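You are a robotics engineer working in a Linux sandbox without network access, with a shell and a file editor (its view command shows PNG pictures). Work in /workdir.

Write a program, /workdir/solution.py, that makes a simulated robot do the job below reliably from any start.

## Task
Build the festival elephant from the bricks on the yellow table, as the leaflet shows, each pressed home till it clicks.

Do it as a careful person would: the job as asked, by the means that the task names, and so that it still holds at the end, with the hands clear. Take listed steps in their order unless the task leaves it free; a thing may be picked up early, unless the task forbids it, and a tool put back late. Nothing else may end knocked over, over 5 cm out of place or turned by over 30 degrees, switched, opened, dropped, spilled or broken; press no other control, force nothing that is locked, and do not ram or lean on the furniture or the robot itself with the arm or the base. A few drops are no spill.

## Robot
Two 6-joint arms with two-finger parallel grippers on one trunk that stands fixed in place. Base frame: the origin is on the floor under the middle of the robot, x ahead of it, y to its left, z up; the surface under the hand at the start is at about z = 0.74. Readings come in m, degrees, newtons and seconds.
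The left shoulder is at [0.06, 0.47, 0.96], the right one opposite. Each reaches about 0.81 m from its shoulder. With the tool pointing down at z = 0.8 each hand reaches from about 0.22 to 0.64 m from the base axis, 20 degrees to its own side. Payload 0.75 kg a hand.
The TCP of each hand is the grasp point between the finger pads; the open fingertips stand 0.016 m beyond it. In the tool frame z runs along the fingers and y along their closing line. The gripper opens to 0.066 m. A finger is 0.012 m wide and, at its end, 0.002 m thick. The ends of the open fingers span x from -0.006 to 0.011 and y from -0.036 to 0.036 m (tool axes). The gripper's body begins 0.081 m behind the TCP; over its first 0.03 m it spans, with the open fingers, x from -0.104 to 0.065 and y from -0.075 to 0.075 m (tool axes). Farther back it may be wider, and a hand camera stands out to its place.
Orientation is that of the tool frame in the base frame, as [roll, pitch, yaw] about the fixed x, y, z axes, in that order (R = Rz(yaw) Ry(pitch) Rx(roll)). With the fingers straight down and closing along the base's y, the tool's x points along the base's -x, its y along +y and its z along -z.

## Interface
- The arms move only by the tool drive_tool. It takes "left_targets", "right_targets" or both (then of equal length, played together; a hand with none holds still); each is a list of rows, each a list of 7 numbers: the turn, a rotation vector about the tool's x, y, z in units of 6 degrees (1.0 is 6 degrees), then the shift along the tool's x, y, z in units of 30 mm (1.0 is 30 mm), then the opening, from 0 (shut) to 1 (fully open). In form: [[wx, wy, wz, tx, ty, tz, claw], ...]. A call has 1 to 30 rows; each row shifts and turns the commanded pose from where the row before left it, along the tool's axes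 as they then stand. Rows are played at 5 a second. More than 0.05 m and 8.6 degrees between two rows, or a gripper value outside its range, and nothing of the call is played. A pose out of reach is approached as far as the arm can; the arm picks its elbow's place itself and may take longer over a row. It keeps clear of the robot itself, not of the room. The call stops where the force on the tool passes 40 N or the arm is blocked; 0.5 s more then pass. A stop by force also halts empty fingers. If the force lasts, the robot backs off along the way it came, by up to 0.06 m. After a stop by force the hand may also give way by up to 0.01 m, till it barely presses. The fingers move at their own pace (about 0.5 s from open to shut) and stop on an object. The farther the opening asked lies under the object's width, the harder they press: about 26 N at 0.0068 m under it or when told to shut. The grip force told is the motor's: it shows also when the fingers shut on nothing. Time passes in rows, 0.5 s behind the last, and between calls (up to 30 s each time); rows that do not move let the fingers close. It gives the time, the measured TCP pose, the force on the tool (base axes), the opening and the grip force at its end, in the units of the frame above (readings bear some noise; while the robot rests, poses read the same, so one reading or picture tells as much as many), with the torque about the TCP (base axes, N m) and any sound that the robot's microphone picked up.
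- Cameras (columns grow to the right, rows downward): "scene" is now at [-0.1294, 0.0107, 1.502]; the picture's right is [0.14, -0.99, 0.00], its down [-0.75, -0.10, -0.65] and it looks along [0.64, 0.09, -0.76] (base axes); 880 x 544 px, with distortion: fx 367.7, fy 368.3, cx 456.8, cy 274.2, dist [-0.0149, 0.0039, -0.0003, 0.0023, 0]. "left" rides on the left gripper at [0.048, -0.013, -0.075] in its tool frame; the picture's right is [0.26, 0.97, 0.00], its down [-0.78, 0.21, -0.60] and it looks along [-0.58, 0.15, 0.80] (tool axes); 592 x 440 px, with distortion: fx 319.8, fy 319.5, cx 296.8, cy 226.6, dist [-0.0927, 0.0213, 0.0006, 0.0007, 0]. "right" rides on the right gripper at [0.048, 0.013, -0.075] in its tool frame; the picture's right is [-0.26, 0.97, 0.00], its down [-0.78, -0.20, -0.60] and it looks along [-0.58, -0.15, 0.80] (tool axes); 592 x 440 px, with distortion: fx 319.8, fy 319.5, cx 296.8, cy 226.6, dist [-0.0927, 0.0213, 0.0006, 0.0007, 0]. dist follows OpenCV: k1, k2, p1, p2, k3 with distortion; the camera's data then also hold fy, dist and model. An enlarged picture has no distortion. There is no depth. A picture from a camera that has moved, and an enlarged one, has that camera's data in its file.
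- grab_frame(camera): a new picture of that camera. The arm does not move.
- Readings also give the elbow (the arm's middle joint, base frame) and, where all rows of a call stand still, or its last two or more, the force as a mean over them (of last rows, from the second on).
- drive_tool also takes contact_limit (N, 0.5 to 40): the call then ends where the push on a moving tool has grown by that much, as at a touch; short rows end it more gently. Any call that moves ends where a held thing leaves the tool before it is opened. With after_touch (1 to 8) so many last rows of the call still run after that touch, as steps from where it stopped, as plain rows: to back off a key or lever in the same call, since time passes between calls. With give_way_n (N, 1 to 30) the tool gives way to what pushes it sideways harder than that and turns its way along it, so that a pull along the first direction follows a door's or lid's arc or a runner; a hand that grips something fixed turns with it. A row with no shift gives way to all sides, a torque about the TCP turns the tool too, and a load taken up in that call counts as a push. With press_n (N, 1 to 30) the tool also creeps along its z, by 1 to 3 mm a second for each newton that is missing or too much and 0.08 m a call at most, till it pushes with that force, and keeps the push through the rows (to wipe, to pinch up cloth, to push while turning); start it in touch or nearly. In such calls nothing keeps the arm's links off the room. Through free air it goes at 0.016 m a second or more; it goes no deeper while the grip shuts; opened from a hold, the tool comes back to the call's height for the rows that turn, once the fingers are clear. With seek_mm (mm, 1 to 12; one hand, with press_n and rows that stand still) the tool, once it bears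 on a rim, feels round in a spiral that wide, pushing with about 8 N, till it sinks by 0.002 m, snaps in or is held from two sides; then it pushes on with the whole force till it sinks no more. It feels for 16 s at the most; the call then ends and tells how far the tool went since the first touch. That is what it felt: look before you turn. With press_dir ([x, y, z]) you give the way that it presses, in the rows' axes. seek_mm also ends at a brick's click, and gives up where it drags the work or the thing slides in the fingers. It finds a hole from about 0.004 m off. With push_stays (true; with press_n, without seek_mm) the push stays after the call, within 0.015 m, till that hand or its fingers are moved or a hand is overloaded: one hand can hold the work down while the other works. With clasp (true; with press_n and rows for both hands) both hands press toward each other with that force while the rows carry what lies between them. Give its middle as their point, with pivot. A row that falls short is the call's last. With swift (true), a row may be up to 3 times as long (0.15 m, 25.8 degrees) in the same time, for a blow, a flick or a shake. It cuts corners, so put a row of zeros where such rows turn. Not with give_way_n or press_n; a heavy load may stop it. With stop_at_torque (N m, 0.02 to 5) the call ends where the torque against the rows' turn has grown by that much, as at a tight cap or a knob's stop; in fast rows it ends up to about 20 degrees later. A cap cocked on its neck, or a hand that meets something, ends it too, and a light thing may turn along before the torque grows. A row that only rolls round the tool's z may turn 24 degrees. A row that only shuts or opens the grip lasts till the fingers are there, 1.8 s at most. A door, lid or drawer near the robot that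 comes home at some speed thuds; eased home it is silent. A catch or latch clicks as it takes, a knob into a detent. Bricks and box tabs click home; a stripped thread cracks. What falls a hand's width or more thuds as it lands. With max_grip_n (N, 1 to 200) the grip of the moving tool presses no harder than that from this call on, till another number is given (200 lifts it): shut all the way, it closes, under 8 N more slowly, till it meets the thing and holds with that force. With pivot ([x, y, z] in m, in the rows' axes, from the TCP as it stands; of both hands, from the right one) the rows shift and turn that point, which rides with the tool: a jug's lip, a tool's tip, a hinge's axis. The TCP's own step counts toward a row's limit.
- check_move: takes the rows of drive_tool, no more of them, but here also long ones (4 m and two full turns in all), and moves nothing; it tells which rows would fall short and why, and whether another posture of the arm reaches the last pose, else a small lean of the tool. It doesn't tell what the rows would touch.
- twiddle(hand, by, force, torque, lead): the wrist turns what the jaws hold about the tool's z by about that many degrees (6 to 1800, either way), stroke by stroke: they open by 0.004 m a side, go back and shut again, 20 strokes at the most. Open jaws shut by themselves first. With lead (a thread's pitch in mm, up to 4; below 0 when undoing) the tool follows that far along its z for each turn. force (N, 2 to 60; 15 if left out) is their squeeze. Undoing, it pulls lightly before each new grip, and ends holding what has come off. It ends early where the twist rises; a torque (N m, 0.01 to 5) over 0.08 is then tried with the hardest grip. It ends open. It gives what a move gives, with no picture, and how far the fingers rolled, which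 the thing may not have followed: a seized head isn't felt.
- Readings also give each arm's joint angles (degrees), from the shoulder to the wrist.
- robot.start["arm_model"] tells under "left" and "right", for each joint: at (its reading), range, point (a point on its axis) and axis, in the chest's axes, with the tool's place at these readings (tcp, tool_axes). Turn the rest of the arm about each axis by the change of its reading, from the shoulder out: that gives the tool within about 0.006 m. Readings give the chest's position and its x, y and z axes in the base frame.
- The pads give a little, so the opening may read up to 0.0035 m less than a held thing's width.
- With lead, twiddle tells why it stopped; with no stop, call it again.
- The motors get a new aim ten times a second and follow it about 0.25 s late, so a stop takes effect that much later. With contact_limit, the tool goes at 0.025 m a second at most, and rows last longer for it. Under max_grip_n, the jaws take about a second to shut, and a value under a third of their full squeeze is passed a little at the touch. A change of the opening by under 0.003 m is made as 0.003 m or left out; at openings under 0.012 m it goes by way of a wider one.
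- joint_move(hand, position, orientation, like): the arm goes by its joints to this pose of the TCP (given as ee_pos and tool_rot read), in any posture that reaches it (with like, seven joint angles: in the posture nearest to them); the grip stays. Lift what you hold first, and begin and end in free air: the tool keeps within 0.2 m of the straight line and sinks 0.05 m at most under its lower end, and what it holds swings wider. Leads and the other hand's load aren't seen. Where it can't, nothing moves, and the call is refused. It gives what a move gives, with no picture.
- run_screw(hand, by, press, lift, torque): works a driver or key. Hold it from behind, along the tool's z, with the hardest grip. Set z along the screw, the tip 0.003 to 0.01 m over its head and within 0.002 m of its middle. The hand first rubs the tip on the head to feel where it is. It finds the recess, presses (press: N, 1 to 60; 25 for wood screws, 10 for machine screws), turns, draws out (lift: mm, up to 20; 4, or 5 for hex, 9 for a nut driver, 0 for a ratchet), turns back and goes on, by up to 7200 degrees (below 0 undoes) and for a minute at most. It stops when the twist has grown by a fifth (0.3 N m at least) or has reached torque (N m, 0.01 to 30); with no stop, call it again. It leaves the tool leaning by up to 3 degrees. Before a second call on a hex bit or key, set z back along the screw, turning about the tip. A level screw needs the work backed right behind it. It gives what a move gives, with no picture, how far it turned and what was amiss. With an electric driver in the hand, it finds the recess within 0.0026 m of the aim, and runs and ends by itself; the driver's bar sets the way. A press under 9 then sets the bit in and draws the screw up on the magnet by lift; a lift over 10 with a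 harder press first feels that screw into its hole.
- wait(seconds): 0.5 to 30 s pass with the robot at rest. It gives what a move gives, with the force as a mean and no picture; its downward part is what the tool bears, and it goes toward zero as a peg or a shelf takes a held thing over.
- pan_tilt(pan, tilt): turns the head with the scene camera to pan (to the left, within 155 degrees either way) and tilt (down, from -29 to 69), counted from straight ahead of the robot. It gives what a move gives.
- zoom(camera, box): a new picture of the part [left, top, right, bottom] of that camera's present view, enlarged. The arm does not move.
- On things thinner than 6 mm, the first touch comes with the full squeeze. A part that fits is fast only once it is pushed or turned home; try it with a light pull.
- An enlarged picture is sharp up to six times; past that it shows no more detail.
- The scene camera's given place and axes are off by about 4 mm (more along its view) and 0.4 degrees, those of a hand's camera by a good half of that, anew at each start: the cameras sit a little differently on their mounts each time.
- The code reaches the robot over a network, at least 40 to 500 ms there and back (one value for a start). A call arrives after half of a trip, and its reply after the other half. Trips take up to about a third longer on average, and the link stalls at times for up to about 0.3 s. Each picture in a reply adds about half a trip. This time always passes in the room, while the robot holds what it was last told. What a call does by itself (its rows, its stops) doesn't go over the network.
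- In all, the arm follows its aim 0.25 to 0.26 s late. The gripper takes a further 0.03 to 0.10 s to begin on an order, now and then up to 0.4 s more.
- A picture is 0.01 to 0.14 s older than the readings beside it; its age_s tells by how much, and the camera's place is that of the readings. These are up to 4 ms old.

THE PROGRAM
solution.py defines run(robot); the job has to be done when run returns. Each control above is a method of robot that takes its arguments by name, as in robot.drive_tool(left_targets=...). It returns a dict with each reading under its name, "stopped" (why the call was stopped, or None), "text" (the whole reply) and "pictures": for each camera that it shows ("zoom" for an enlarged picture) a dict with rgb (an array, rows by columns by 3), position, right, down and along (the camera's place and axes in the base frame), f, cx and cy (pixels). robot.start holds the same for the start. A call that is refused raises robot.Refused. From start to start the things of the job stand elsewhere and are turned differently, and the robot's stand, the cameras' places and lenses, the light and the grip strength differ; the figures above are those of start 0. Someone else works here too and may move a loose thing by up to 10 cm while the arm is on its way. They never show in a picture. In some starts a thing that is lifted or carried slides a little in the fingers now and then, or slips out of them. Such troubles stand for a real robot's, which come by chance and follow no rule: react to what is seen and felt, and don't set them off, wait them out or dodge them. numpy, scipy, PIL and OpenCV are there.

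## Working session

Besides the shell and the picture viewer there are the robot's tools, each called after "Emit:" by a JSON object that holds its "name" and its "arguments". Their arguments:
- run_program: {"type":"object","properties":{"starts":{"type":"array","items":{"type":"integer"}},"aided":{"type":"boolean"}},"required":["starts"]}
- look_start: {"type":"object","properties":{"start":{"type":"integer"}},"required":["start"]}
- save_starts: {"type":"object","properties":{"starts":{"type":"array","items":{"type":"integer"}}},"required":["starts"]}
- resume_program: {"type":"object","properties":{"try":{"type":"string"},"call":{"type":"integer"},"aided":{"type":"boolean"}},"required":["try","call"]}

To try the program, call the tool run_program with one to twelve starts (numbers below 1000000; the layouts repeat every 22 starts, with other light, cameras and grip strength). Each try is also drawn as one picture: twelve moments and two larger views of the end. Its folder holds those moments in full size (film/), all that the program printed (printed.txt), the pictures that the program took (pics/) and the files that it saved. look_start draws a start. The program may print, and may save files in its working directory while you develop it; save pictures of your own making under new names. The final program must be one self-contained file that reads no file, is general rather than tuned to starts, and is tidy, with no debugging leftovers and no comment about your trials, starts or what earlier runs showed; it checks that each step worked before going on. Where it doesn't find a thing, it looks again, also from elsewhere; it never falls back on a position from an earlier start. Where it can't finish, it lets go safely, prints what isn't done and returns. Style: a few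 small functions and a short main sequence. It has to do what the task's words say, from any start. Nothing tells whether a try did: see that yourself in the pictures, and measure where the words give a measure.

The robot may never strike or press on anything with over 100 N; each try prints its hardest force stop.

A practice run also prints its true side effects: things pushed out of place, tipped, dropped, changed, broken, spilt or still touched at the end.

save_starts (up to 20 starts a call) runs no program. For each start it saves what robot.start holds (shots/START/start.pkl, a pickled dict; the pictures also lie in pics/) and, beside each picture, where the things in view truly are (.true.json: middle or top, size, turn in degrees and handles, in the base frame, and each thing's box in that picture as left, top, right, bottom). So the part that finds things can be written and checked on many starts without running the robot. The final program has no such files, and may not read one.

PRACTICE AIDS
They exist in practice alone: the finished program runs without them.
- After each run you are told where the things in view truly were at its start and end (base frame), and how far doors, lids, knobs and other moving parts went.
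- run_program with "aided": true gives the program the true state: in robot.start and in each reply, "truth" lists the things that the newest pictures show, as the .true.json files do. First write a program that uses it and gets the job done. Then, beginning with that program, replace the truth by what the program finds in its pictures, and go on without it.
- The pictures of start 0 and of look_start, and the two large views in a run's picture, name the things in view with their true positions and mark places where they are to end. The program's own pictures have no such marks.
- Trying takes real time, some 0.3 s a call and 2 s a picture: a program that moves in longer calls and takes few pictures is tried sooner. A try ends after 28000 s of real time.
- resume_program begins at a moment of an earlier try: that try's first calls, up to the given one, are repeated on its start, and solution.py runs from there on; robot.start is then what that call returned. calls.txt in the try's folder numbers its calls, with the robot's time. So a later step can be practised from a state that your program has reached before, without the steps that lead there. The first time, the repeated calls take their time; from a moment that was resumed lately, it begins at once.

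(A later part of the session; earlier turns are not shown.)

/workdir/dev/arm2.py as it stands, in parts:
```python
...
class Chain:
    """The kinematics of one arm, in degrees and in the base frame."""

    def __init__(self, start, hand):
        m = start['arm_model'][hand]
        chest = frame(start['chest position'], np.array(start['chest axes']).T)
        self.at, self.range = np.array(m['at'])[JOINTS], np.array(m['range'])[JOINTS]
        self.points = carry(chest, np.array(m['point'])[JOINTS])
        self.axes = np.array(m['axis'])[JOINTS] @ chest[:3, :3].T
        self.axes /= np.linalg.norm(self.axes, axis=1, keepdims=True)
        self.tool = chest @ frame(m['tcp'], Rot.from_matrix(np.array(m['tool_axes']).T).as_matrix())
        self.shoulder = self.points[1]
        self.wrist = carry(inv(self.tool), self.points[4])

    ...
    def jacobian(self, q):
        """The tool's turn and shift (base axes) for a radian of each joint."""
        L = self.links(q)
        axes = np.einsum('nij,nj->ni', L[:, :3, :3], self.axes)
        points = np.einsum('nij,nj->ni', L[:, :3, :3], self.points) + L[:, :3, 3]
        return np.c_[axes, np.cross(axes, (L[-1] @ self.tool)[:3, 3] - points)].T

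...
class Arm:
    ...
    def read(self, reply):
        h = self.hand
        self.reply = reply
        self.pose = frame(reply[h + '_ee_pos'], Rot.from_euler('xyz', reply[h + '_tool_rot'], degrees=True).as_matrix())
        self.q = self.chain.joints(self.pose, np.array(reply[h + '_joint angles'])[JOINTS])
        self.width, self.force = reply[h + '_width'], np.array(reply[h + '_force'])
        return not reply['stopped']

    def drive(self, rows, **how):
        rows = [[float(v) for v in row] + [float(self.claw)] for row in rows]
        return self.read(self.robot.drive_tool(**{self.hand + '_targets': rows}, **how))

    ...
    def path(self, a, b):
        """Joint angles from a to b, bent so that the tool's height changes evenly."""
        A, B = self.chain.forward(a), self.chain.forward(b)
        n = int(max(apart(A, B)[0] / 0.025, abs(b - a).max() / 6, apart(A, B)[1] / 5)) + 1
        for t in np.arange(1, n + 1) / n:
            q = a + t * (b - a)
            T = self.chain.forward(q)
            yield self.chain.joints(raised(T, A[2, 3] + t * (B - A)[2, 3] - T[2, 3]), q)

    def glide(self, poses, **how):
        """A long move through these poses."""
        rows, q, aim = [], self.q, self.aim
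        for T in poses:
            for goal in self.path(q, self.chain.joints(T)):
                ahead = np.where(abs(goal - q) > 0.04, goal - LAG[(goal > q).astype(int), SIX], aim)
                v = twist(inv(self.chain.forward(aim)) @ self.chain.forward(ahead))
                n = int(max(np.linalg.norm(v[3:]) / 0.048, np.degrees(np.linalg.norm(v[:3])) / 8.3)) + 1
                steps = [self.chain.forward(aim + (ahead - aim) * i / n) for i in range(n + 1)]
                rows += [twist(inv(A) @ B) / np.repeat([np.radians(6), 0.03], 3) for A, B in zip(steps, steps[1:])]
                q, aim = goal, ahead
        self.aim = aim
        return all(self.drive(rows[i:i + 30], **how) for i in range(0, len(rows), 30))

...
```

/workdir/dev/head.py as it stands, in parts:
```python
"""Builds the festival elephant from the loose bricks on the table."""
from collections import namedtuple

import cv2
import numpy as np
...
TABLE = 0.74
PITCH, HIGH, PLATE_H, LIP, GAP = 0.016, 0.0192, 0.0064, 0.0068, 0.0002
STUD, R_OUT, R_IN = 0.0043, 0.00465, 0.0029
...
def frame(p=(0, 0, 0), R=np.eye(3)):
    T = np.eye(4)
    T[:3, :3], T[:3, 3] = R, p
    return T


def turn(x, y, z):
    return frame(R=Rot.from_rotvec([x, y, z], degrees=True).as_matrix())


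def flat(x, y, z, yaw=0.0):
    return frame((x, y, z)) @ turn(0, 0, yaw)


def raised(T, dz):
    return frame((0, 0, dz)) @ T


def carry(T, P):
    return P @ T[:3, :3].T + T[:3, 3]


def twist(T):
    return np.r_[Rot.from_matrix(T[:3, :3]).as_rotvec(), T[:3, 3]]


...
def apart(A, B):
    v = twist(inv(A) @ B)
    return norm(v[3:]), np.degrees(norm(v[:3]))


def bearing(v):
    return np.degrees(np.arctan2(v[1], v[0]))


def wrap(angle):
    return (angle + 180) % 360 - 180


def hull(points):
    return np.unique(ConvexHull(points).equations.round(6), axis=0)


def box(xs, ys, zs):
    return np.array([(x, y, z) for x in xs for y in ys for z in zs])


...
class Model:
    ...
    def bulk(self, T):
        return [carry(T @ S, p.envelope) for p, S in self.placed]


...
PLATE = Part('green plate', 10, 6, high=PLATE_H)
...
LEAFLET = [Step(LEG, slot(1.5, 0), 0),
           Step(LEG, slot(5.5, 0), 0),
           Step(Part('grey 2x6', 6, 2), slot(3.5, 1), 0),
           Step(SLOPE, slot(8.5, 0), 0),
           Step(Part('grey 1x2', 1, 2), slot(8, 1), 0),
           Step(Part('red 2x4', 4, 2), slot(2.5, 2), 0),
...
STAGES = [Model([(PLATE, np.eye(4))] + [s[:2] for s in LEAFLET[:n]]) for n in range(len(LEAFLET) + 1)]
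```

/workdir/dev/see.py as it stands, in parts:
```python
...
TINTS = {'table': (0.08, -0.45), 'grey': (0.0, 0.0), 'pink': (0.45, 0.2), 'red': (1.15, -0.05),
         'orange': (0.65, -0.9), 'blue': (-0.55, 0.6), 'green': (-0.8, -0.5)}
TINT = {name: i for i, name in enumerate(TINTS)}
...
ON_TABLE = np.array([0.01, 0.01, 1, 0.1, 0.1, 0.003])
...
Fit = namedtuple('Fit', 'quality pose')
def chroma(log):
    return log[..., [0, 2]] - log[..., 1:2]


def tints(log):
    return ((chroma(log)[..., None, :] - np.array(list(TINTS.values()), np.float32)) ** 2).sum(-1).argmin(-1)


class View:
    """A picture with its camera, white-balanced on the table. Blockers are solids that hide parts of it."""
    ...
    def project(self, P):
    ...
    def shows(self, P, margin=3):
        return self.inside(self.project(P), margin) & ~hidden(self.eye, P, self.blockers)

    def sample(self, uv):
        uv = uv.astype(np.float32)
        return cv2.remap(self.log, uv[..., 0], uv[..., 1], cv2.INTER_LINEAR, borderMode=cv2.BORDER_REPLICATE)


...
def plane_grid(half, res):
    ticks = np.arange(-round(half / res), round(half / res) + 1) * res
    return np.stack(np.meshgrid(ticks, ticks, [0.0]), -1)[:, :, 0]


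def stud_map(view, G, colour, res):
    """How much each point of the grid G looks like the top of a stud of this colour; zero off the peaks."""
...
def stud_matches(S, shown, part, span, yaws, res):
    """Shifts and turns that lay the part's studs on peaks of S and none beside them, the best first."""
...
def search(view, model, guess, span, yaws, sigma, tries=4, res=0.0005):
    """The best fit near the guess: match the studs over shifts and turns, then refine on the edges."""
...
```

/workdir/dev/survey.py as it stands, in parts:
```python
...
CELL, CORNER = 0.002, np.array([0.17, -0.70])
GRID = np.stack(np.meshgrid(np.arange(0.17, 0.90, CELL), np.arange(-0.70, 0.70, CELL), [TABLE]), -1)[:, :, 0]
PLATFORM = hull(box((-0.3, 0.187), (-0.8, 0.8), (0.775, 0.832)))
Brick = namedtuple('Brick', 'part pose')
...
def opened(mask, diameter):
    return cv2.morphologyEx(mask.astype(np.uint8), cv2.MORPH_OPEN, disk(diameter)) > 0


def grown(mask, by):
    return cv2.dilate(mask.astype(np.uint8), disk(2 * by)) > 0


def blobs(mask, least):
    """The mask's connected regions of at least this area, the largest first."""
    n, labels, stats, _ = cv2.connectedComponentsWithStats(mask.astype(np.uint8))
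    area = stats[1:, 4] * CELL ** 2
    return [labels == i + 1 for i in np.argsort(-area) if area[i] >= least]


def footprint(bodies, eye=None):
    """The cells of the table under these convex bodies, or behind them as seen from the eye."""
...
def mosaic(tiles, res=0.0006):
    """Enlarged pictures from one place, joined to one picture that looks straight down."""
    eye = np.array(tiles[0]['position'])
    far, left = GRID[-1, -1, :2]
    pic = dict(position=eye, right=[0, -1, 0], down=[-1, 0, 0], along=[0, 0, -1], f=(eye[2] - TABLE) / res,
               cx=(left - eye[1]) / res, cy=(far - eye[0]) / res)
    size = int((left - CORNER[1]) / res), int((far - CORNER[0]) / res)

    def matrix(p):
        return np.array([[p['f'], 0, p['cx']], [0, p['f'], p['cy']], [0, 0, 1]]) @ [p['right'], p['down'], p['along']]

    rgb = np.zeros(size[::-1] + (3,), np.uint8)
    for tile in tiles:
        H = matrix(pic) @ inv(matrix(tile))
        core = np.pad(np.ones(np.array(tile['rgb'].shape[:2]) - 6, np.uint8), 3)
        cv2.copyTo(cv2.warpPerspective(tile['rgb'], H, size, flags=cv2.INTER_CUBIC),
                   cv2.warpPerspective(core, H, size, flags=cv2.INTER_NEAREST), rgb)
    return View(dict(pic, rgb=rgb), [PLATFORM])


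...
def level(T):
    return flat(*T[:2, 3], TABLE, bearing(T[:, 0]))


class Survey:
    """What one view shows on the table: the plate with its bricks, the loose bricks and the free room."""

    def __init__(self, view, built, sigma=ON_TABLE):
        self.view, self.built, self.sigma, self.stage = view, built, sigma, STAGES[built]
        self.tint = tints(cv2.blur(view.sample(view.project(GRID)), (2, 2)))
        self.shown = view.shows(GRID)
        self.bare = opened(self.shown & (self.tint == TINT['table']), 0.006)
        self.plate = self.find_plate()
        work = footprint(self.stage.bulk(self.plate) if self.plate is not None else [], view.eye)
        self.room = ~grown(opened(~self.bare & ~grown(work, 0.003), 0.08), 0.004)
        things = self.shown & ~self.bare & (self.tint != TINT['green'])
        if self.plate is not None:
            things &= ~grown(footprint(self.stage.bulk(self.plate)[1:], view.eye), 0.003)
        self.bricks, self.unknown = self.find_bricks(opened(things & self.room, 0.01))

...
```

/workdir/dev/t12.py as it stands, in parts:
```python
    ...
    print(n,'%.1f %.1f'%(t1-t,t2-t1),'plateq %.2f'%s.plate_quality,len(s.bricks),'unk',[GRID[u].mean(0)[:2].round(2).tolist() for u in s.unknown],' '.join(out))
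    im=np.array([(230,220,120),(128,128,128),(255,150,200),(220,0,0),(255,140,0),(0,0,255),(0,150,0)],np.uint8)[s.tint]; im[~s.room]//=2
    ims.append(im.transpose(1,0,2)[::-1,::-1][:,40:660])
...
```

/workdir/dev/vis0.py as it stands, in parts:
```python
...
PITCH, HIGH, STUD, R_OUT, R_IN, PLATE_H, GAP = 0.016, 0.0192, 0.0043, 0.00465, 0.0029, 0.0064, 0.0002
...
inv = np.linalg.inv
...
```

View /workdir/pics/m1.png

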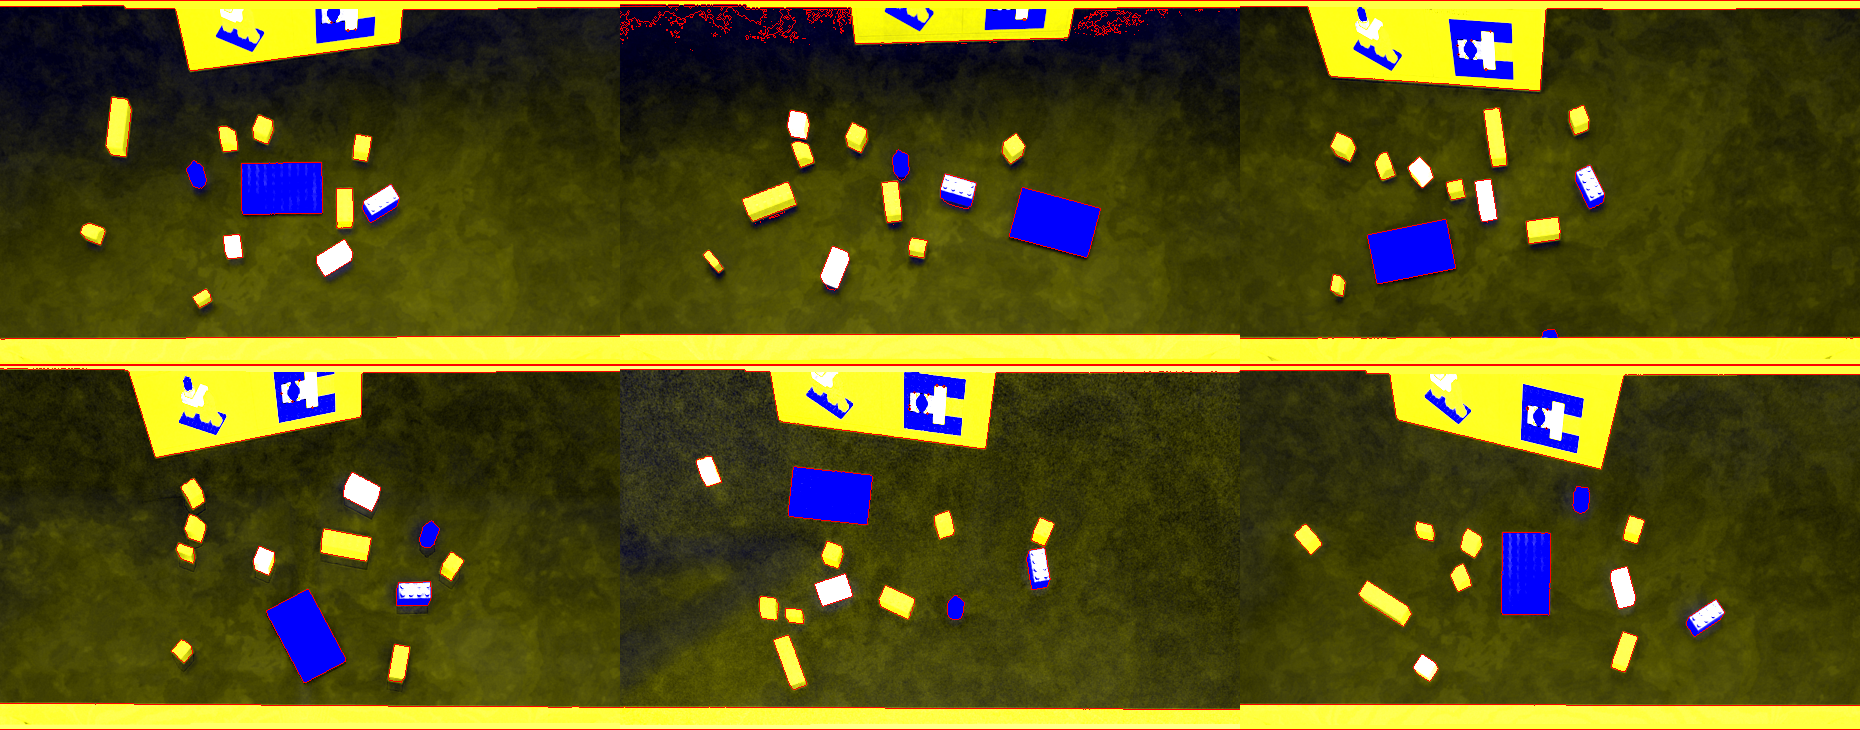

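```bash
cd /workdir; python - <<'E'
s=open('dev/survey.py').read()
s=s.replace("""        self.tint = tints(cv2.blur(view.sample(view.project(GRID)), (2, 2)))
        self.shown = view.shows(GRID)
        self.bare = opened(self.shown & (self.tint == TINT['table']), 0.006)
""","""        log = cv2.GaussianBlur(view.sample(view.project(GRID)), (3, 3), 0.6)
        self.tint, self.shown = tints(log), view.shows(GRID)
        hue = chroma(np.log(np.maximum(np.exp(log) - 23, 1)))
        yellow = self.shown & (self.tint == TINT['table'])
        hue -= np.median(hue[yellow], 0) if yellow.any() else 0
        self.bare = opened(self.shown & (abs(hue - (0, -0.1)) < (0.15, 0.2)).all(-1), 0.006)
        self.tint[yellow] = TINT['grey']
""")
open('dev/survey.py','w').write(s)
s=open('dev/t12.py').read()
s=s.replace("[s.tint];","[s.tint*~s.bare];")
open('dev/t12.py','w').write(s)
E
python dev/t12.py 0 1 2 3 4 5 6 7 8 9
```

```text
0 0.3 4.7 plateq 0.88 11 unk [[0.82, -0.52], [0.89, 0.48]] 2,10,0 7,11,1 7,10,0 4,13,0 6,12,0 4,10,1 7,8,0 6,9,0 5,9,0 3,12,1 5,10,1 6,11,0
1 0.3 4.7 plateq 0.92 11 unk [[0.89, 0.31], [0.89, -0.54]] 3,3,0 4,2,1 4,2,0 2,3,0 4,4,0 4,3,1 6,3,1 4,2,1 8,2,0 3,3,1 3,4,1 6,2,0
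2 0.4 4.8 plateq 0.93 11 unk [[0.89, -0.49], [0.89, 0.27], [0.89, 0.61]] 7,0,0 13,2,1 13,-1,0 9,2,0 12,3,1 10,5,0 11,0,0 10,1,0 9,2,0 10,1,0 14,3,0 13,1,0
3 0.2 4.2 plateq 0.94 11 unk [[0.89, -0.43], [0.89, 0.33]] 1,3,1 -3,6,0 -5,6,0 -4,4,0 -6,5,0 -5,3,0 -2,6,0 -2,5,0 0,5,1 -5,4,0 -7,3,1 -6,4,0
[]
4 0.3 3.5 plateq 0.94 10 unk [[0.87, 0.47]] 3,0,0 4,1,-1 5,0,0 4,0,0 3,1,0 3,1,1 5,0,0 4,0,0 3,0,0 4,0,0 4,0,0 MISS orange round brick
5 0.3 3.6 plateq 0.92 11 unk [[0.89, -0.4]] 0,6,0 1,5,-1 -4,6,-1 -1,5,-1 0,6,-1 0,5,0 -2,6,-1 -3,7,0 -3,5,-1 1,5,0 -1,6,0 -5,6,0
[]
6 0.2 4.4 plateq 0.92 10 unk [[0.89, -0.5], [0.89, 0.27], [0.26, 0.18]] 1,2,0 4,3,0 3,1,0 5,3,0 6,3,0 MISS grey one-by-two brick 4,1,-1 5,0,0 2,0,0 4,1,0 3,1,1 4,1,0
7 0.4 4.0 plateq 0.93 11 unk [[0.89, -0.42], [0.89, 0.34]] 1,0,0 4,0,0 5,-2,0 3,2,0 2,2,1 2,2,0 3,-1,0 6,0,0 2,0,0 5,2,0 1,1,0 7,-2,0
8 0.2 4.0 plateq 0.90 11 unk [[0.76, -0.69], [0.87, -0.14]] -2,5,0 -1,4,-1 -2,5,0 -1,5,0 -1,4,-1 -1,4,0 -1,4,0 -2,4,0 -1,4,0 0,4,0 0,4,0 -3,4,0
9 0.3 4.0 plateq 0.91 11 unk [[0.87, -0.46], [0.89, 0.35]] -5,0,0 -8,0,0 -12,2,0 -6,2,0 -7,0,-1 -7,0,-1 -9,2,-1 -6,1,0 -7,1,0 -10,1,0 -11,-3,0 -10,2,0
```

```bash
cd /workdir; cat > dev/t14.py <<'E'
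import pickle,sys,time
sys.path.insert(0,'dev')
from util import sheet
exec(''.join(open('dev/'+f).read() for f in ('head.py','see.py','survey.py')))
d=pickle.load(open(f'runs/015_start6/survey.pkl','rb')); v=mosaic(d['tiles'])
part=LEAFLET[4].part
g=flat(0.258,0.18,TABLE)
G=carry(g@flat(0,0,HIGH+STUD),plane_grid(0.05,0.0005)); S=stud_map(v,G,'grey',0.0005); print(G[S>0].round(3),S[S>0])
print(list(stud_matches(S,v.shows(G[::2,::2]),part,0.02,range(0,180,5),0.0005))[:4])
f=search(v,part.model,g,0.02,range(0,180,5),ON_TABLE,2); print(f.quality,f.pose[:3,3])
c=v.project(g[None,:3,3])[0].astype(int); cv2.imwrite('pics/m1.png',cv2.resize(v.rgb[c[1]-70:c[1]+50,c[0]-70:c[0]+50,::-1],None,fx=4,fy=4))
E
python dev/t14.py
```

```text
[[0.25  0.179 0.764]
 [0.266 0.182 0.764]] [0.7806 0.7416]
[(np.float64(0.0), np.float64(0.0), 100), (np.float64(-0.001), np.float64(-0.006), 55), (np.float64(-0.002), np.float64(0.005), 135), (np.float64(-0.011), np.float64(-0.008), 155)]
0.7793888011806122 [0.2575 0.1801 0.74  ]
```

```bash
cd /workdir; cat >> dev/t14.py <<'E'
s=Survey(v,0); u=[u for u in s.unknown if GRID[u].mean(0)[0]<0.3][0]
cover=footprint(part.model.bulk(f.pose),v.eye); print(u.sum(),cover.sum(),(cover&u).sum(),(cover&~s.bare).sum(),(cover&s.shown).sum(),(cover&s.room).sum(), np.bincount(s.tint[u]))
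cells=GRID[u]; print(cells.min(0),cells.max(0))
middle=(cells.min(0)+cells.max(0))/2; middle += (v.eye - middle) * 0.012 / (v.eye[2] - TABLE)
g=flat(*middle[:2],TABLE); G=carry(g@flat(0,0,HIGH+STUD),plane_grid(0.02+norm(part.half)+PITCH,0.0005)); S=stud_map(v,G,'grey',0.0005); print(G[S>0].round(3),S[S>0])
print(list(stud_matches(S,v.shows(G[::2,::2]),part,0.02,range(0,180,5),0.0005))[:4])
f=search(v,part.model,g,0.02,range(0,180,5),ON_TABLE,2); print(f.quality,f.pose[:3,3])
E
python dev/t14.py
```

```text
[[0.25  0.179 0.764]
 [0.266 0.182 0.764]] [0.7806 0.7416]
[(np.float64(0.0), np.float64(0.0), 100), (np.float64(-0.001), np.float64(-0.006), 55), (np.float64(-0.002), np.float64(0.005), 135), (np.float64(-0.011), np.float64(-0.008), 155)]
0.7793888011806122 [0.2575 0.1801 0.74  ]
184 232 181 184 232 232 [  0 184]
[0.244 0.174 0.74 ] [0.284 0.194 0.74 ]
[[0.25  0.179 0.764]
 [0.265 0.181 0.764]] [0.7739 0.7346]
[(np.float64(-0.001), np.float64(-0.001), 100), (np.float64(0.0), np.float64(-0.005), 70), (np.float64(-0.002), np.float64(0.004), 135), (np.float64(-0.003), np.float64(-0.009000000000000001), 35)]
0.7799464755850313 [0.2575 0.1801 0.74  ]
```

```bash
cd /workdir; python - <<'E'
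s=open('dev/survey.py').read()
i=s.index('class Survey:')
s=s[:i]+'''def prism(cells, high, lean=0.0):
    P = cv2.convexHull(cells[:, :2].astype(np.float32))[:, 0]
    return hull(np.vstack([np.c_[P + (z * lean, 0), np.full(len(P), TABLE + z)] for z in (0, high)]))


class Survey:
    """What one view shows on the table: the plate with its bricks, the loose bricks and what else stands there."""

    def __init__(self, view, built, sigma=ON_TABLE):
        self.view, self.built, self.sigma, self.stage = view, built, sigma, STAGES[built]
        log = cv2.GaussianBlur(view.sample(view.project(GRID)), (3, 3), 0.6)
        self.tint, self.shown = tints(log), view.shows(GRID) & (GRID[..., 0] < 0.86)
        hue = chroma(np.log(np.maximum(np.exp(log) - 23, 1)))
        yellow = self.shown & (self.tint == TINT['table'])
        hue -= np.median(hue[yellow], 0) if yellow.any() else 0
        self.bare = opened(self.shown & (abs(hue - (0, -0.1)) < (0.15, 0.2)).all(-1), 0.006)
        self.tint[yellow] = TINT['grey']
        self.plate = self.find_plate()
        work = [] if self.plate is None else self.stage.bulk(self.plate)
        rest = ~self.bare & ~grown(footprint(work, view.eye), 0.003)
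        self.large = rest & grown(opened(rest | (GRID[..., 0] > 0.86), 0.08), 0.014)
        things = self.shown & ~self.bare & ~self.large & (self.tint != TINT['green'])
        self.bricks, self.unknown = self.find_bricks(things & ~grown(footprint(work[1:], view.eye), 0.003))

    def find_plate(self):
        fits = [Fit(0.45, None)]
        for blob in blobs(grown(opened(self.tint == TINT['green'], 0.006), 0.02), 0.006)[:3]:
            (x, y), _, angle = cv2.minAreaRect(GRID[blob][:, :2].astype(np.float32))
            yaws = [a + b for a in range(-16, 17, 2) for b in range(0, 360 if self.built else 180, 90)]
            fits.append(search(self.view, self.stage, flat(x, y, TABLE, angle), 0.035, yaws, self.sigma, 6))
            if fits[-1].quality > 0.7:
                break
        best = max(fits, key=lambda fit: fit.quality)
        self.plate_quality = best.quality  #DBG
        return None if best.pose is None else level(best.pose)

    def explain(self, blob):
        """The upright brick that accounts best for the blob, with the cells that it covers."""
        cells = GRID[blob]
        middle = (cells.min(0) + cells.max(0)) / 2
        middle += (self.view.eye - middle) * 0.012 / (self.view.eye[2] - TABLE)
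        span = np.clip(np.ptp(cells, axis=0).max() / 2 - 0.005, 0.02, 0.1)
        share = np.bincount(self.tint[blob], minlength=len(TINTS)) / blob.sum()
        options = []
        for part in {step.part.name: step.part for step in LEAFLET[self.built:]}.values():
            if share[TINT[part.colour]] > 0.15 and 0.3 * 4 * part.half.prod() < blob.sum() * CELL ** 2:
                fit = search(self.view, part.model, flat(*middle[:2], TABLE), span, range(0, part.period, 5), self.sigma, 2)
                cover = footprint(part.model.bulk(fit.pose), self.view.eye) & self.shown
                filled, shared = (cover & ~self.bare).sum() / (cover.sum() + 1), (cover & blob).sum()
                if fit.quality > 0.45 and filled > 0.65 and shared > 0.4 * cover.sum():
                    options.append((fit.quality + filled + shared / blob.sum(), Brick(part, level(fit.pose)), cover))
                    DEBUG.append((part.name, round(fit.quality, 2), round(filled, 2), round(options[-1][0], 2), fit.pose[:2, 3].round(3)))  #DBG
        return max(options, key=lambda option: option[0])[1:] if options else (None, blob)

    def find_bricks(self, things):
        bricks, unknown = [], []
        while found := blobs(things := opened(things, 0.01), 0.0003):
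            brick, cover = self.explain(found[0])
            bricks += [brick] if brick else []
            unknown += [] if brick else [cover]
            things &= ~grown(cover, 0.002)
        return bricks, unknown

    def obstacles(self, but=None):
        """Convex solids for all that a hand has to keep clear of. The leaflet leans back."""
        bodies = [P for b in self.bricks if b is not but for P in b.part.model.bulk(b.pose)]
        bodies += self.stage.bulk(self.plate)[but is self:]
        standing = blobs(self.large & self.shown & (GRID[..., 0] > 0.5), 0.001)
        return Solids([PLATFORM] + [hull(P) for P in bodies] + [prism(GRID[b], 0.035) for b in self.unknown]
                      + [prism(GRID[b], 0.3, 0.18) for b in standing])

    def spacing(self, but=None, avoid=False):
        """For each cell, how far it is from anything but bare table."""
        free = self.bare.copy()
        if but is not None:
            free |= grown(footprint(but.part.model.bulk(but.pose), self.view.eye), 0.004) & self.shown
        free &= ~footprint([P for b in self.bricks if b is not but for P in b.part.model.bulk(b.pose)]) & ~np.array(avoid)
        return cv2.distanceTransform(np.pad(free, 1).astype(np.uint8), cv2.DIST_L2, 5)[1:-1, 1:-1] * CELL


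class Solids:
    def __init__(self, hulls):
        self.planes, self.first = np.vstack(hulls), np.cumsum([0] + [len(H) for H in hulls[:-1]])

    def distance(self, P):
        return np.maximum.reduceat(P @ self.planes[:, :3].T + self.planes[:, 3], self.first, axis=1).min(1)
DEBUG=[]  #DBG
'''
open('dev/survey.py','w').write(s)
s=open('dev/t12.py').read().replace("im[~s.room]","im[s.large]")
open('dev/t12.py','w').write(s)
E
cat > dev/arms.py <<'E'


# ---------------------------------------------------------------- arms

DOWN = frame(R=np.diag([-1.0, 1.0, -1.0]))
OPEN = 0.066
JOINTS, SIX = [0, 1, 3, 4, 5, 6], np.arange(6)
# Degrees by which each joint comes to rest above its command, after turning down and after turning up.
LAG = np.array([[0.12, 1.9, 0.9, 0.2, 0.1, 0.2], [-0.12, 0.25, 0.0, -0.2, -0.1, -0.2]])
STIFFNESS = np.array([1.05, 4.6, 4.0, 0.7, 1.7, 0.7])  # N m per degree


class Setback(Exception):
    """A step has not worked; the table has to be looked over again."""


class Chain:
    """The kinematics of one arm, in degrees and in the base frame."""

    def __init__(self, start, hand):
        m = start['arm_model'][hand]
        chest = frame(start['chest position'], np.array(start['chest axes']).T)
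        self.at, self.range = np.array(m['at'])[JOINTS], np.array(m['range'])[JOINTS]
        self.points = carry(chest, np.array(m['point'])[JOINTS])
        self.axes = np.array(m['axis'])[JOINTS] @ chest[:3, :3].T
        self.axes /= norm(self.axes, axis=1, keepdims=True)
        self.tool = chest @ frame(m['tcp'], Rot.from_matrix(np.array(m['tool_axes']).T).as_matrix())
        self.shoulder, self.wrist = self.points[1], carry(inv(self.tool), self.points[4])

    def links(self, q):
        T = [np.eye(4)]
        for p, R in zip(self.points, Rot.from_rotvec(self.axes * np.radians(q - self.at)[:, None]).as_matrix()):
            T.append(T[-1] @ frame(p - R @ p, R))
        return np.array(T[1:])

    def forward(self, q):
        return self.links(q)[-1] @ self.tool

    def jacobian(self, q):
        """The tool's turn and shift for a radian of each joint."""
        L = self.links(q)
        axes = np.einsum('nij,nj->ni', L[:, :3, :3], self.axes)
        points = np.einsum('nij,nj->ni', L[:, :3, :3], self.points) + L[:, :3, 3]
        return np.c_[axes, np.cross(axes, (L[-1] @ self.tool)[:3, 3] - points)].T

    def stretch(self, T):
        return norm(carry(T, self.wrist) - self.shoulder)

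    def joints(self, T, q=None):
        """The joint angles for the pose, or for one as near to it as the arm's length allows."""
        out = carry(T, self.wrist) - self.shoulder
        T = frame(out * min(0, 0.595 / norm(out) - 1)) @ T
        if q is None:
            q = np.array([-bearing(out), 25, 60, 0, 70, wrap(bearing(T[:, 1]) - 90 - bearing(out))])
        for _ in range(30):
            A = self.forward(q)
            error = np.r_[Rot.from_matrix(T[:3, :3] @ A[:3, :3].T).as_rotvec(), (T - A)[:3, 3]]
            step = np.degrees(np.linalg.lstsq(self.jacobian(q), error, rcond=1e-3)[0])
            q = q + step * min(1, 20 / (abs(step).max() + 1e-9))
            if abs(step).max() < 1e-3:
                break
        return np.r_[q[:5], wrap(q[5])]

    def reaches(self, T, stretch=0.572):
        if not 0.2 < self.stretch(T) < stretch:
            return False
        q = self.joints(T)
        return (abs(q - self.range.mean(1)) < np.ptp(self.range, axis=1) / 2 - (5, 2, 5, 100, 5, 15)).all() and q[4] > 15


def finger_solids(tool, width):
    return [hull(carry(tool, np.vstack([box((-0.008, 0.008), (width / 2 - 0.001, width / 2 + 0.004), (0.018,)),
                                        box((-0.024, 0.024), (width / 2 - 0.001, width / 2 + 0.036), (-0.062,))]) * (1, s, 1)))
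            for s in (-1, 1)]


def clearance(tool, width, solids):
    """How far the hand stays from the solids and its body from the table, less an allowance for its wobble."""
    fingers = np.vstack([box(np.array([-1, 0, 1]) * (0.006 + 0.018 * t), np.array([-1, 1]) * (width / 2 + 0.002 + 0.021 * t),
                             (0.018 - 0.068 * t,)) for t in np.linspace(0, 1.3, 12)])
    body = np.vstack([box((-0.025, 0.025), np.linspace(-0.076, 0.076, 7), (-0.077, -0.1)),
                      box((0.04, 0.062), (-0.025, 0, 0.025), (-0.06, -0.08)),
                      box((-0.108, -0.085, -0.06), (-0.022, 0, 0.022), (-0.087, -0.11))])
    P = np.vstack([fingers, body])
    return min((solids.distance(carry(tool, P)) - 0.06 * norm(P, axis=1)).min(), carry(tool, body)[:, 2].min() - TABLE - 0.02)


class Arm:
    def __init__(self, robot, hand):
        self.robot, self.hand, self.chain = robot, hand, Chain(robot.start, hand)
        self.opening, self.lag, self.clicks = OPEN, LAG.copy(), 0
        self.read(robot.start)
        self.aim = self.q

    def read(self, reply):
        h = self.hand
        self.reply = reply  #DBG
        self.pose = frame(reply[h + '_ee_pos'], Rot.from_euler('xyz', reply[h + '_tool_rot'], degrees=True).as_matrix())
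        self.q = self.chain.joints(self.pose, np.array(reply[h + '_joint angles'])[JOINTS])
        self.width, self.force = reply[h + '_width'], np.array(reply[h + '_force'])
        self.clicks += 'click' in str(reply.get('heard'))
        if reply['stopped']:
            self.aim = self.q
            raise Setback(f"the {h} hand was stopped: {reply['stopped']}")

    def drive(self, rows, **how):
        rows = [[float(v) for v in row] + [float(self.opening / OPEN)] for row in rows]
        self.read(self.robot.drive_tool(**{self.hand + '_targets': rows}, **how))

    def command(self, q):
        T = self.chain.forward(q)
        reply = self.robot.joint_move(hand=self.hand, position=T[:3, 3].tolist(), like=np.insert(q, 2, 0).tolist(),
                                      orientation=Rot.from_matrix(T[:3, :3]).as_euler('xyz', degrees=True).tolist())
        self.aim = q
        self.read(reply)

    def step(self, goal, gain=0.0):
        """A short move to these joint angles. Each joint is led by its lag, which is learned with this gain."""
        moves, way = abs(goal - self.q) > 0.04, (goal > self.q).astype(int)
        self.command(np.where(moves, goal - self.lag[way, SIX], self.aim))
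        self.lag[way, SIX] += gain * moves * np.clip(self.q - goal, -0.7, 0.7)

    def move(self, T):
        self.step(self.chain.joints(T, self.q))

    def approach(self, T, back, gain):
        """Come to the pose from one that is shifted by back, with every joint turning, which repeats most closely."""
        goal = self.chain.joints(T, self.q)
        off = self.chain.joints(frame(back) @ T, goal) - goal
        off = np.where(abs(off) > 0.02, np.sign(off), -1) * np.maximum(abs(off), (0.35, 0.4, 0.4, 0.5, 0.4, 0.5))
        self.command(goal + off - self.lag[(off > 0).astype(int), SIX])
        self.step(goal, gain)

    def path(self, a, b):
        """Joint angles from a to b, bent so that the tool's height changes evenly."""
        A, B = self.chain.forward(a), self.chain.forward(b)
        n = int(max(apart(A, B)[0] / 0.025, abs(b - a).max() / 6, apart(A, B)[1] / 6)) + 1
        for t in np.arange(1, n + 1) / n:
            q = a + t * (b - a)
            T = self.chain.forward(q)
            yield self.chain.joints(raised(T, A[2, 3] + t * (B - A)[2, 3] - T[2, 3]), q)

    def glide(self, *poses):
        """A long move through these poses."""
        rows, q, aim = [], self.q, self.aim
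        for T in poses:
            for goal in self.path(q, self.chain.joints(T)):
                ahead = np.where(abs(goal - q) > 0.04, goal - LAG[(goal > q).astype(int), SIX], aim)
                shift, angle = apart(self.chain.forward(aim), self.chain.forward(ahead))
                n = int(max(shift / 0.046, angle / 8)) + 1
                steps = [self.chain.forward(aim + (ahead - aim) * i / n) for i in range(n + 1)]
                rows += [twist(inv(A) @ B) / np.repeat([np.radians(6), 0.03], 3) for A, B in zip(steps, steps[1:])]
                q, aim = goal, ahead
        for i in range(0, len(rows), 30):
            self.drive(rows[i:i + 30])
        self.aim = aim

    def cross(self, T, height):
        """Rise to this height of the tool, go over to the pose and come down on it."""
        self.glide(*[raised(P, max(0, height - P[2, 3])) for P in (self.pose, T)], T)

    def grip(self, opening):
        self.opening = min(opening, OPEN)
        self.drive([np.zeros(6)] * 2)

    def park(self):
        q = self.chain.joints(flat(0.30, self.chain.shoulder[1], 1.05) @ DOWN)
        if abs(q - self.q).max() > 5:
            if self.pose[2, 3] < 0.92:
                self.glide(raised(self.pose, 0.94 - self.pose[2, 3]))
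            self.command(q)

    def look(self):
        reply = self.robot.grab_frame(camera=self.hand)
        self.clicks += 'click' in str(reply.get('heard'))
        return View(reply['pictures'][self.hand], finger_solids(self.pose, self.width))
E
cat > dev/plan.py <<'E'


# ---------------------------------------------------------------- planning

Grasp = namedtuple('Grasp', 'cost arm hold width')  # hold: the tool's pose in the brick's frame
SPARE = 0.016  # by which the fingers stand wider than a brick as they come down


def pinch(x, yaw, tilt):
    """The tool's pose on a brick, with the fingertips at its walls, tilted about their closing line."""
    return flat(x, 0, 0.0115 + 0.004 * abs(np.sin(np.radians(tilt))), yaw) @ DOWN @ turn(0, tilt, 0) @ flat(0, 0, -0.012)


def backed(T, by):
    return T @ flat(0, 0, -by)


def grasps(table, brick, arms, tilts, shifts=(0,)):
    """The ways in which the brick can be taken, the easiest first."""
    part, solids, found = brick.part, table.obstacles(brick), []
    for yaw in (0, 180) + (90, 270) * int(part.half[0] < 0.02 and part.form != 'slope'):
        width = 2 * part.half[int(yaw % 180 == 0)]
        for arm, tilt, x in product(arms, tilts, [x for x in shifts if abs(x) < part.half[0] - 0.007 or x == 0]):
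            hold = pinch(x, yaw, tilt)
            T = brick.pose @ hold
            if arm.chain.reaches(T):
                room = min(clearance(T, width + SPARE, solids), clearance(backed(T, 0.06), OPEN, solids))
                cost = abs(tilt) / 40 + abs(x) / 0.03 + 100 * max(0, 0.012 - room) + (width < 0.02) / 2
                cost += abs(arm.chain.joints(T)[5]) / 400 + table.whim()
                found += [Grasp(cost, arm, hold, width)] * int(room > 0)
    return sorted(found, key=lambda grasp: grasp.cost)


def direct_way(table, step, arms):
    """A brick, a grasp and a pose on the plate with which the step is done in one carry; None if there is none."""
    ways = []
    for brick in (b for b in table.bricks if b.part.name == step.part.name):
        for grasp, yaw in product(grasps(table, brick, arms, [0]), range(0, 360, step.part.period)):
            goal = step.slot @ turn(0, 0, yaw)
            T = table.plate @ goal @ grasp.hold
            if abs((table.plate @ step.slot)[:3, 1] @ T[:3, 1]) > 0.9 and grasp.arm.chain.reaches(T, 0.568):
                ways.append((grasp.cost + abs(grasp.arm.chain.joints(T)[5]) / 200, brick, grasp, goal))
    return min(ways, key=lambda way: way[0])[1:] if ways else None


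def span(arm, P):
    return norm(P[..., :2] - arm.chain.shoulder[:2], axis=-1)


def relay_way(table, brick, arms, merit, avoid=False):
    """A grasp and a free place to lay the brick. Merit rates points of the table; it is infinite where they won't do."""
    spacing, solids = table.spacing(brick, avoid), table.obstacles(brick)
    points, room = GRID[::8, ::8].reshape(-1, 3), spacing[::8, ::8].ravel()
    away = norm(points - brick.pose[:3, 3], axis=1)
    cost = merit(points) + away + 20 * np.maximum(0, norm(brick.part.half) + 0.035 - room)
    usable = np.isfinite(cost) & (room > brick.part.half.min() + 0.02) & (points[:, 0] > 0.265) & (away > 0.02)
    rim, ways = brick.part.lines[::4, :3], []
    for grasp in grasps(table, brick, arms, (0, 10, -10, 20, -20, 30, -30, 37, 43), (0, 0.016, -0.016))[:24]:
        near = np.flatnonzero(usable & (span(grasp.arm, points) < 0.57 + 0.2 * norm(grasp.hold[:2, 2])))
        for i, yaw in product(near[np.argsort(cost[near])][:150], (0, 30, -30, 60, -60, 90, -90)):
            heading = bearing(points[i] - grasp.arm.chain.shoulder) + yaw
            place = flat(*points[i], heading - bearing(-grasp.hold[:, 0]) + 180 * (grasp.hold[2, 0] > 0.05))
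            T, cells = place @ grasp.hold, np.rint((carry(place, rim)[:, :2] - CORNER) / CELL).astype(int)
            if (grasp.arm.chain.stretch(T) < 0.572 and spacing[cells[:, 1] % len(spacing), cells[:, 0]].min() > 0.022
                    and clearance(T, grasp.width + SPARE, solids) > 0.01 and grasp.arm.chain.reaches(T)):
                ways.append((grasp.cost + cost[i], grasp, place))
                break
    return min(ways, key=lambda way: way[0])[1:] if ways else None


def sweep(bodies, shift):
    """The cells that these bodies pass over as they slide, with a margin."""
    return grown(footprint([np.vstack([P, P + shift]) for P in bodies]), 0.018)


def in_the_way(table, lane, but=None):
    return [b for b in table.bricks if b is not but and (footprint(b.part.model.bulk(b.pose)) & lane).any()]


def handy(points, arm, other, slack=0.0):
    """Whether a plate there suits this arm and leaves room for the other to pass bricks over."""
    return (abs(span(arm, points) - 0.405) < 0.045 + slack) & (span(other, points) > 0.74 - slack) & (points[..., 0] > 0.34 - slack)


def plate_ways(table, arms):
    """Arms and shifts that would bring the plate to a handy place, the least work first."""
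    here, bodies, ways = table.plate[:3, 3], table.stage.bulk(table.plate)[:1], []
    points = GRID[::10, ::10].reshape(-1, 3)
    for arm, other in (arms, arms[::-1]):
        passes = sum(span(arm, b.pose[:3, 3]) > 0.57 for b in table.bricks)
        shifts = points[handy(points, arm, other)] - here
        for shift in shifts[np.argsort(norm(shifts, axis=1))][:70]:
            lane = sweep(bodies, shift)
            if not (footprint([bodies[0] + shift]) & table.large).any() and not any((lane & u).any() for u in table.unknown):
                ways.append((norm(shift) + 0.06 * len(in_the_way(table, lane)) + 0.03 * passes, arm, shift, lane))
    return [way[1:] for way in sorted(ways, key=lambda way: way[0])]


def plate_touch(table, arm, shift):
    """The tool's pose on the plate, in the plate's frame, with both open fingertips on it; None if there is none."""
    solids, ways = table.obstacles(table), []
    for x, y, yaw, tilt in product((0, 0.04, -0.04), (0, 0.036, -0.036), range(0, 360, 15), (0, 12, 24, 34, 42)):
        hold = flat(x, y, PLATE_H, yaw) @ DOWN @ turn(0, tilt, 0) @ flat(0, 0, -0.018)
        T = table.plate @ hold
        if ((abs(carry(hold, box((0,), (-0.034, 0.034), (0.018,)))[:, :2]) < PLATE.half - 0.005).all()
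                and arm.chain.stretch(T) < 0.56 and clearance(T, OPEN, solids) > 0.003):
            ways.append((np.hypot(x, y) / 0.02 + tilt / 30 + abs(wrap(bearing(-T[:, 0]) - bearing(T[:3, 3] - arm.chain.shoulder))) / 90, hold))
    holds = (hold for _, hold in sorted(ways, key=lambda way: way[0]))
    return next((h for h in holds if all(arm.chain.reaches(frame(s) @ table.plate @ h) for s in (0 * shift, shift))), None)


def rake_way(table, brick, arms):
    """For a brick that can't be taken where it lies: an arm, the tool's pose behind it and the shift to draw it by."""
    solids, ways = table.obstacles(brick), []
    for arm, yaw, tilt in product(arms, range(0, 360, 90), (25, 35, 42)):
        depth, breadth = brick.part.half[::1 if yaw % 180 == 0 else -1]
        hold = turn(0, 0, yaw) @ flat(depth + 0.028, 0, 0.008) @ DOWN @ turn(0, tilt, 0) @ flat(0, 0, -0.018)
        T, pull = brick.pose @ hold, -(brick.pose @ turn(0, 0, yaw))[:3, 0]
        if arm.chain.reaches(T, 0.58) and clearance(T, 1.2 * breadth, solids) > 0:
            for length in (0.04, 0.07, 0.1, 0.14):
                end = brick.pose[:3, 3] + length * pull
                if span(arm, end) < 0.56 and end[0] > 0.26:
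                    lane = sweep(brick.part.model.bulk(brick.pose), length * pull)
                    if not (lane & footprint(table.stage.bulk(table.plate))).any():
                        cost = length + tilt / 400 + 0.06 * len(in_the_way(table, lane, brick)) + table.whim() / 10
                        ways.append((cost, arm, hold, 1.2 * breadth, (length + 0.02) * pull, lane))
    return min(ways, key=lambda way: way[0])[1:] if ways else None
E
python - <<'E'
s=open('/workdir/dev/head.py').read()
s=s.replace("from collections import namedtuple\n","from collections import namedtuple\nfrom itertools import product\n")
open('/workdir/dev/head.py','w').write(s)
E
python dev/t12.py 0 1 4 6 9
```

```text
0 0.3 3.8 plateq 0.88 11 unk [[0.68, -0.69]] 2,10,0 7,11,1 7,10,0 4,13,0 6,12,0 4,10,1 7,8,0 6,9,0 5,9,0 3,12,1 5,10,1 6,11,0
1 0.4 3.2 plateq 0.92 11 unk [] 3,3,0 4,2,1 4,2,0 2,3,0 4,4,0 4,3,1 6,3,1 4,2,1 8,2,0 3,3,1 3,4,1 6,2,0
[]
4 0.3 3.1 plateq 0.94 10 unk [] 3,0,0 4,1,-1 5,0,0 4,0,0 3,1,0 3,1,1 5,0,0 4,0,0 3,0,0 4,0,0 4,0,0 MISS orange round brick
6 0.3 2.8 plateq 0.92 11 unk [] 1,2,0 4,3,0 3,1,0 5,3,0 6,3,0 1,2,0 4,1,-1 5,0,0 2,0,0 4,1,0 3,1,1 4,1,0
9 0.3 3.4 plateq 0.91 11 unk [[0.77, -0.69]] -5,0,0 -8,0,0 -12,2,0 -6,2,0 -7,0,-1 -7,0,-1 -9,2,-1 -6,1,0 -7,1,0 -10,1,0 -11,-3,0 -10,2,0
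```

```bash
cd /workdir; wc -l dev/head.py dev/see.py dev/survey.py dev/arms.py dev/plan.py; ls dev; ls runs | tail -3
```

```text
  163 dev/head.py
  180 dev/see.py
  162 dev/survey.py
  176 dev/arms.py
  127 dev/plan.py
  808 total
arm.py
arm2.py
arms.py
base0.py
dbg.py
e1.py
e10.py
e11.py
e2.py
e3.py
e3lib.py
e4.py
e5.py
e6.py
e7.py
e8.py
e9.py
head.py
keep.pkl
kin.py
plan.py
plot.py
see.py
survey.py
t1.py
t10.py
t11.py
t12.py
t13.py
t14.py
t2.py
t3.py
t4.py
t5.py
t6.py
t7.py
t8.py
t9.py
util.py
vis.py
vis0.py
vis1.py
015_start8
015_start9
016_start2
```

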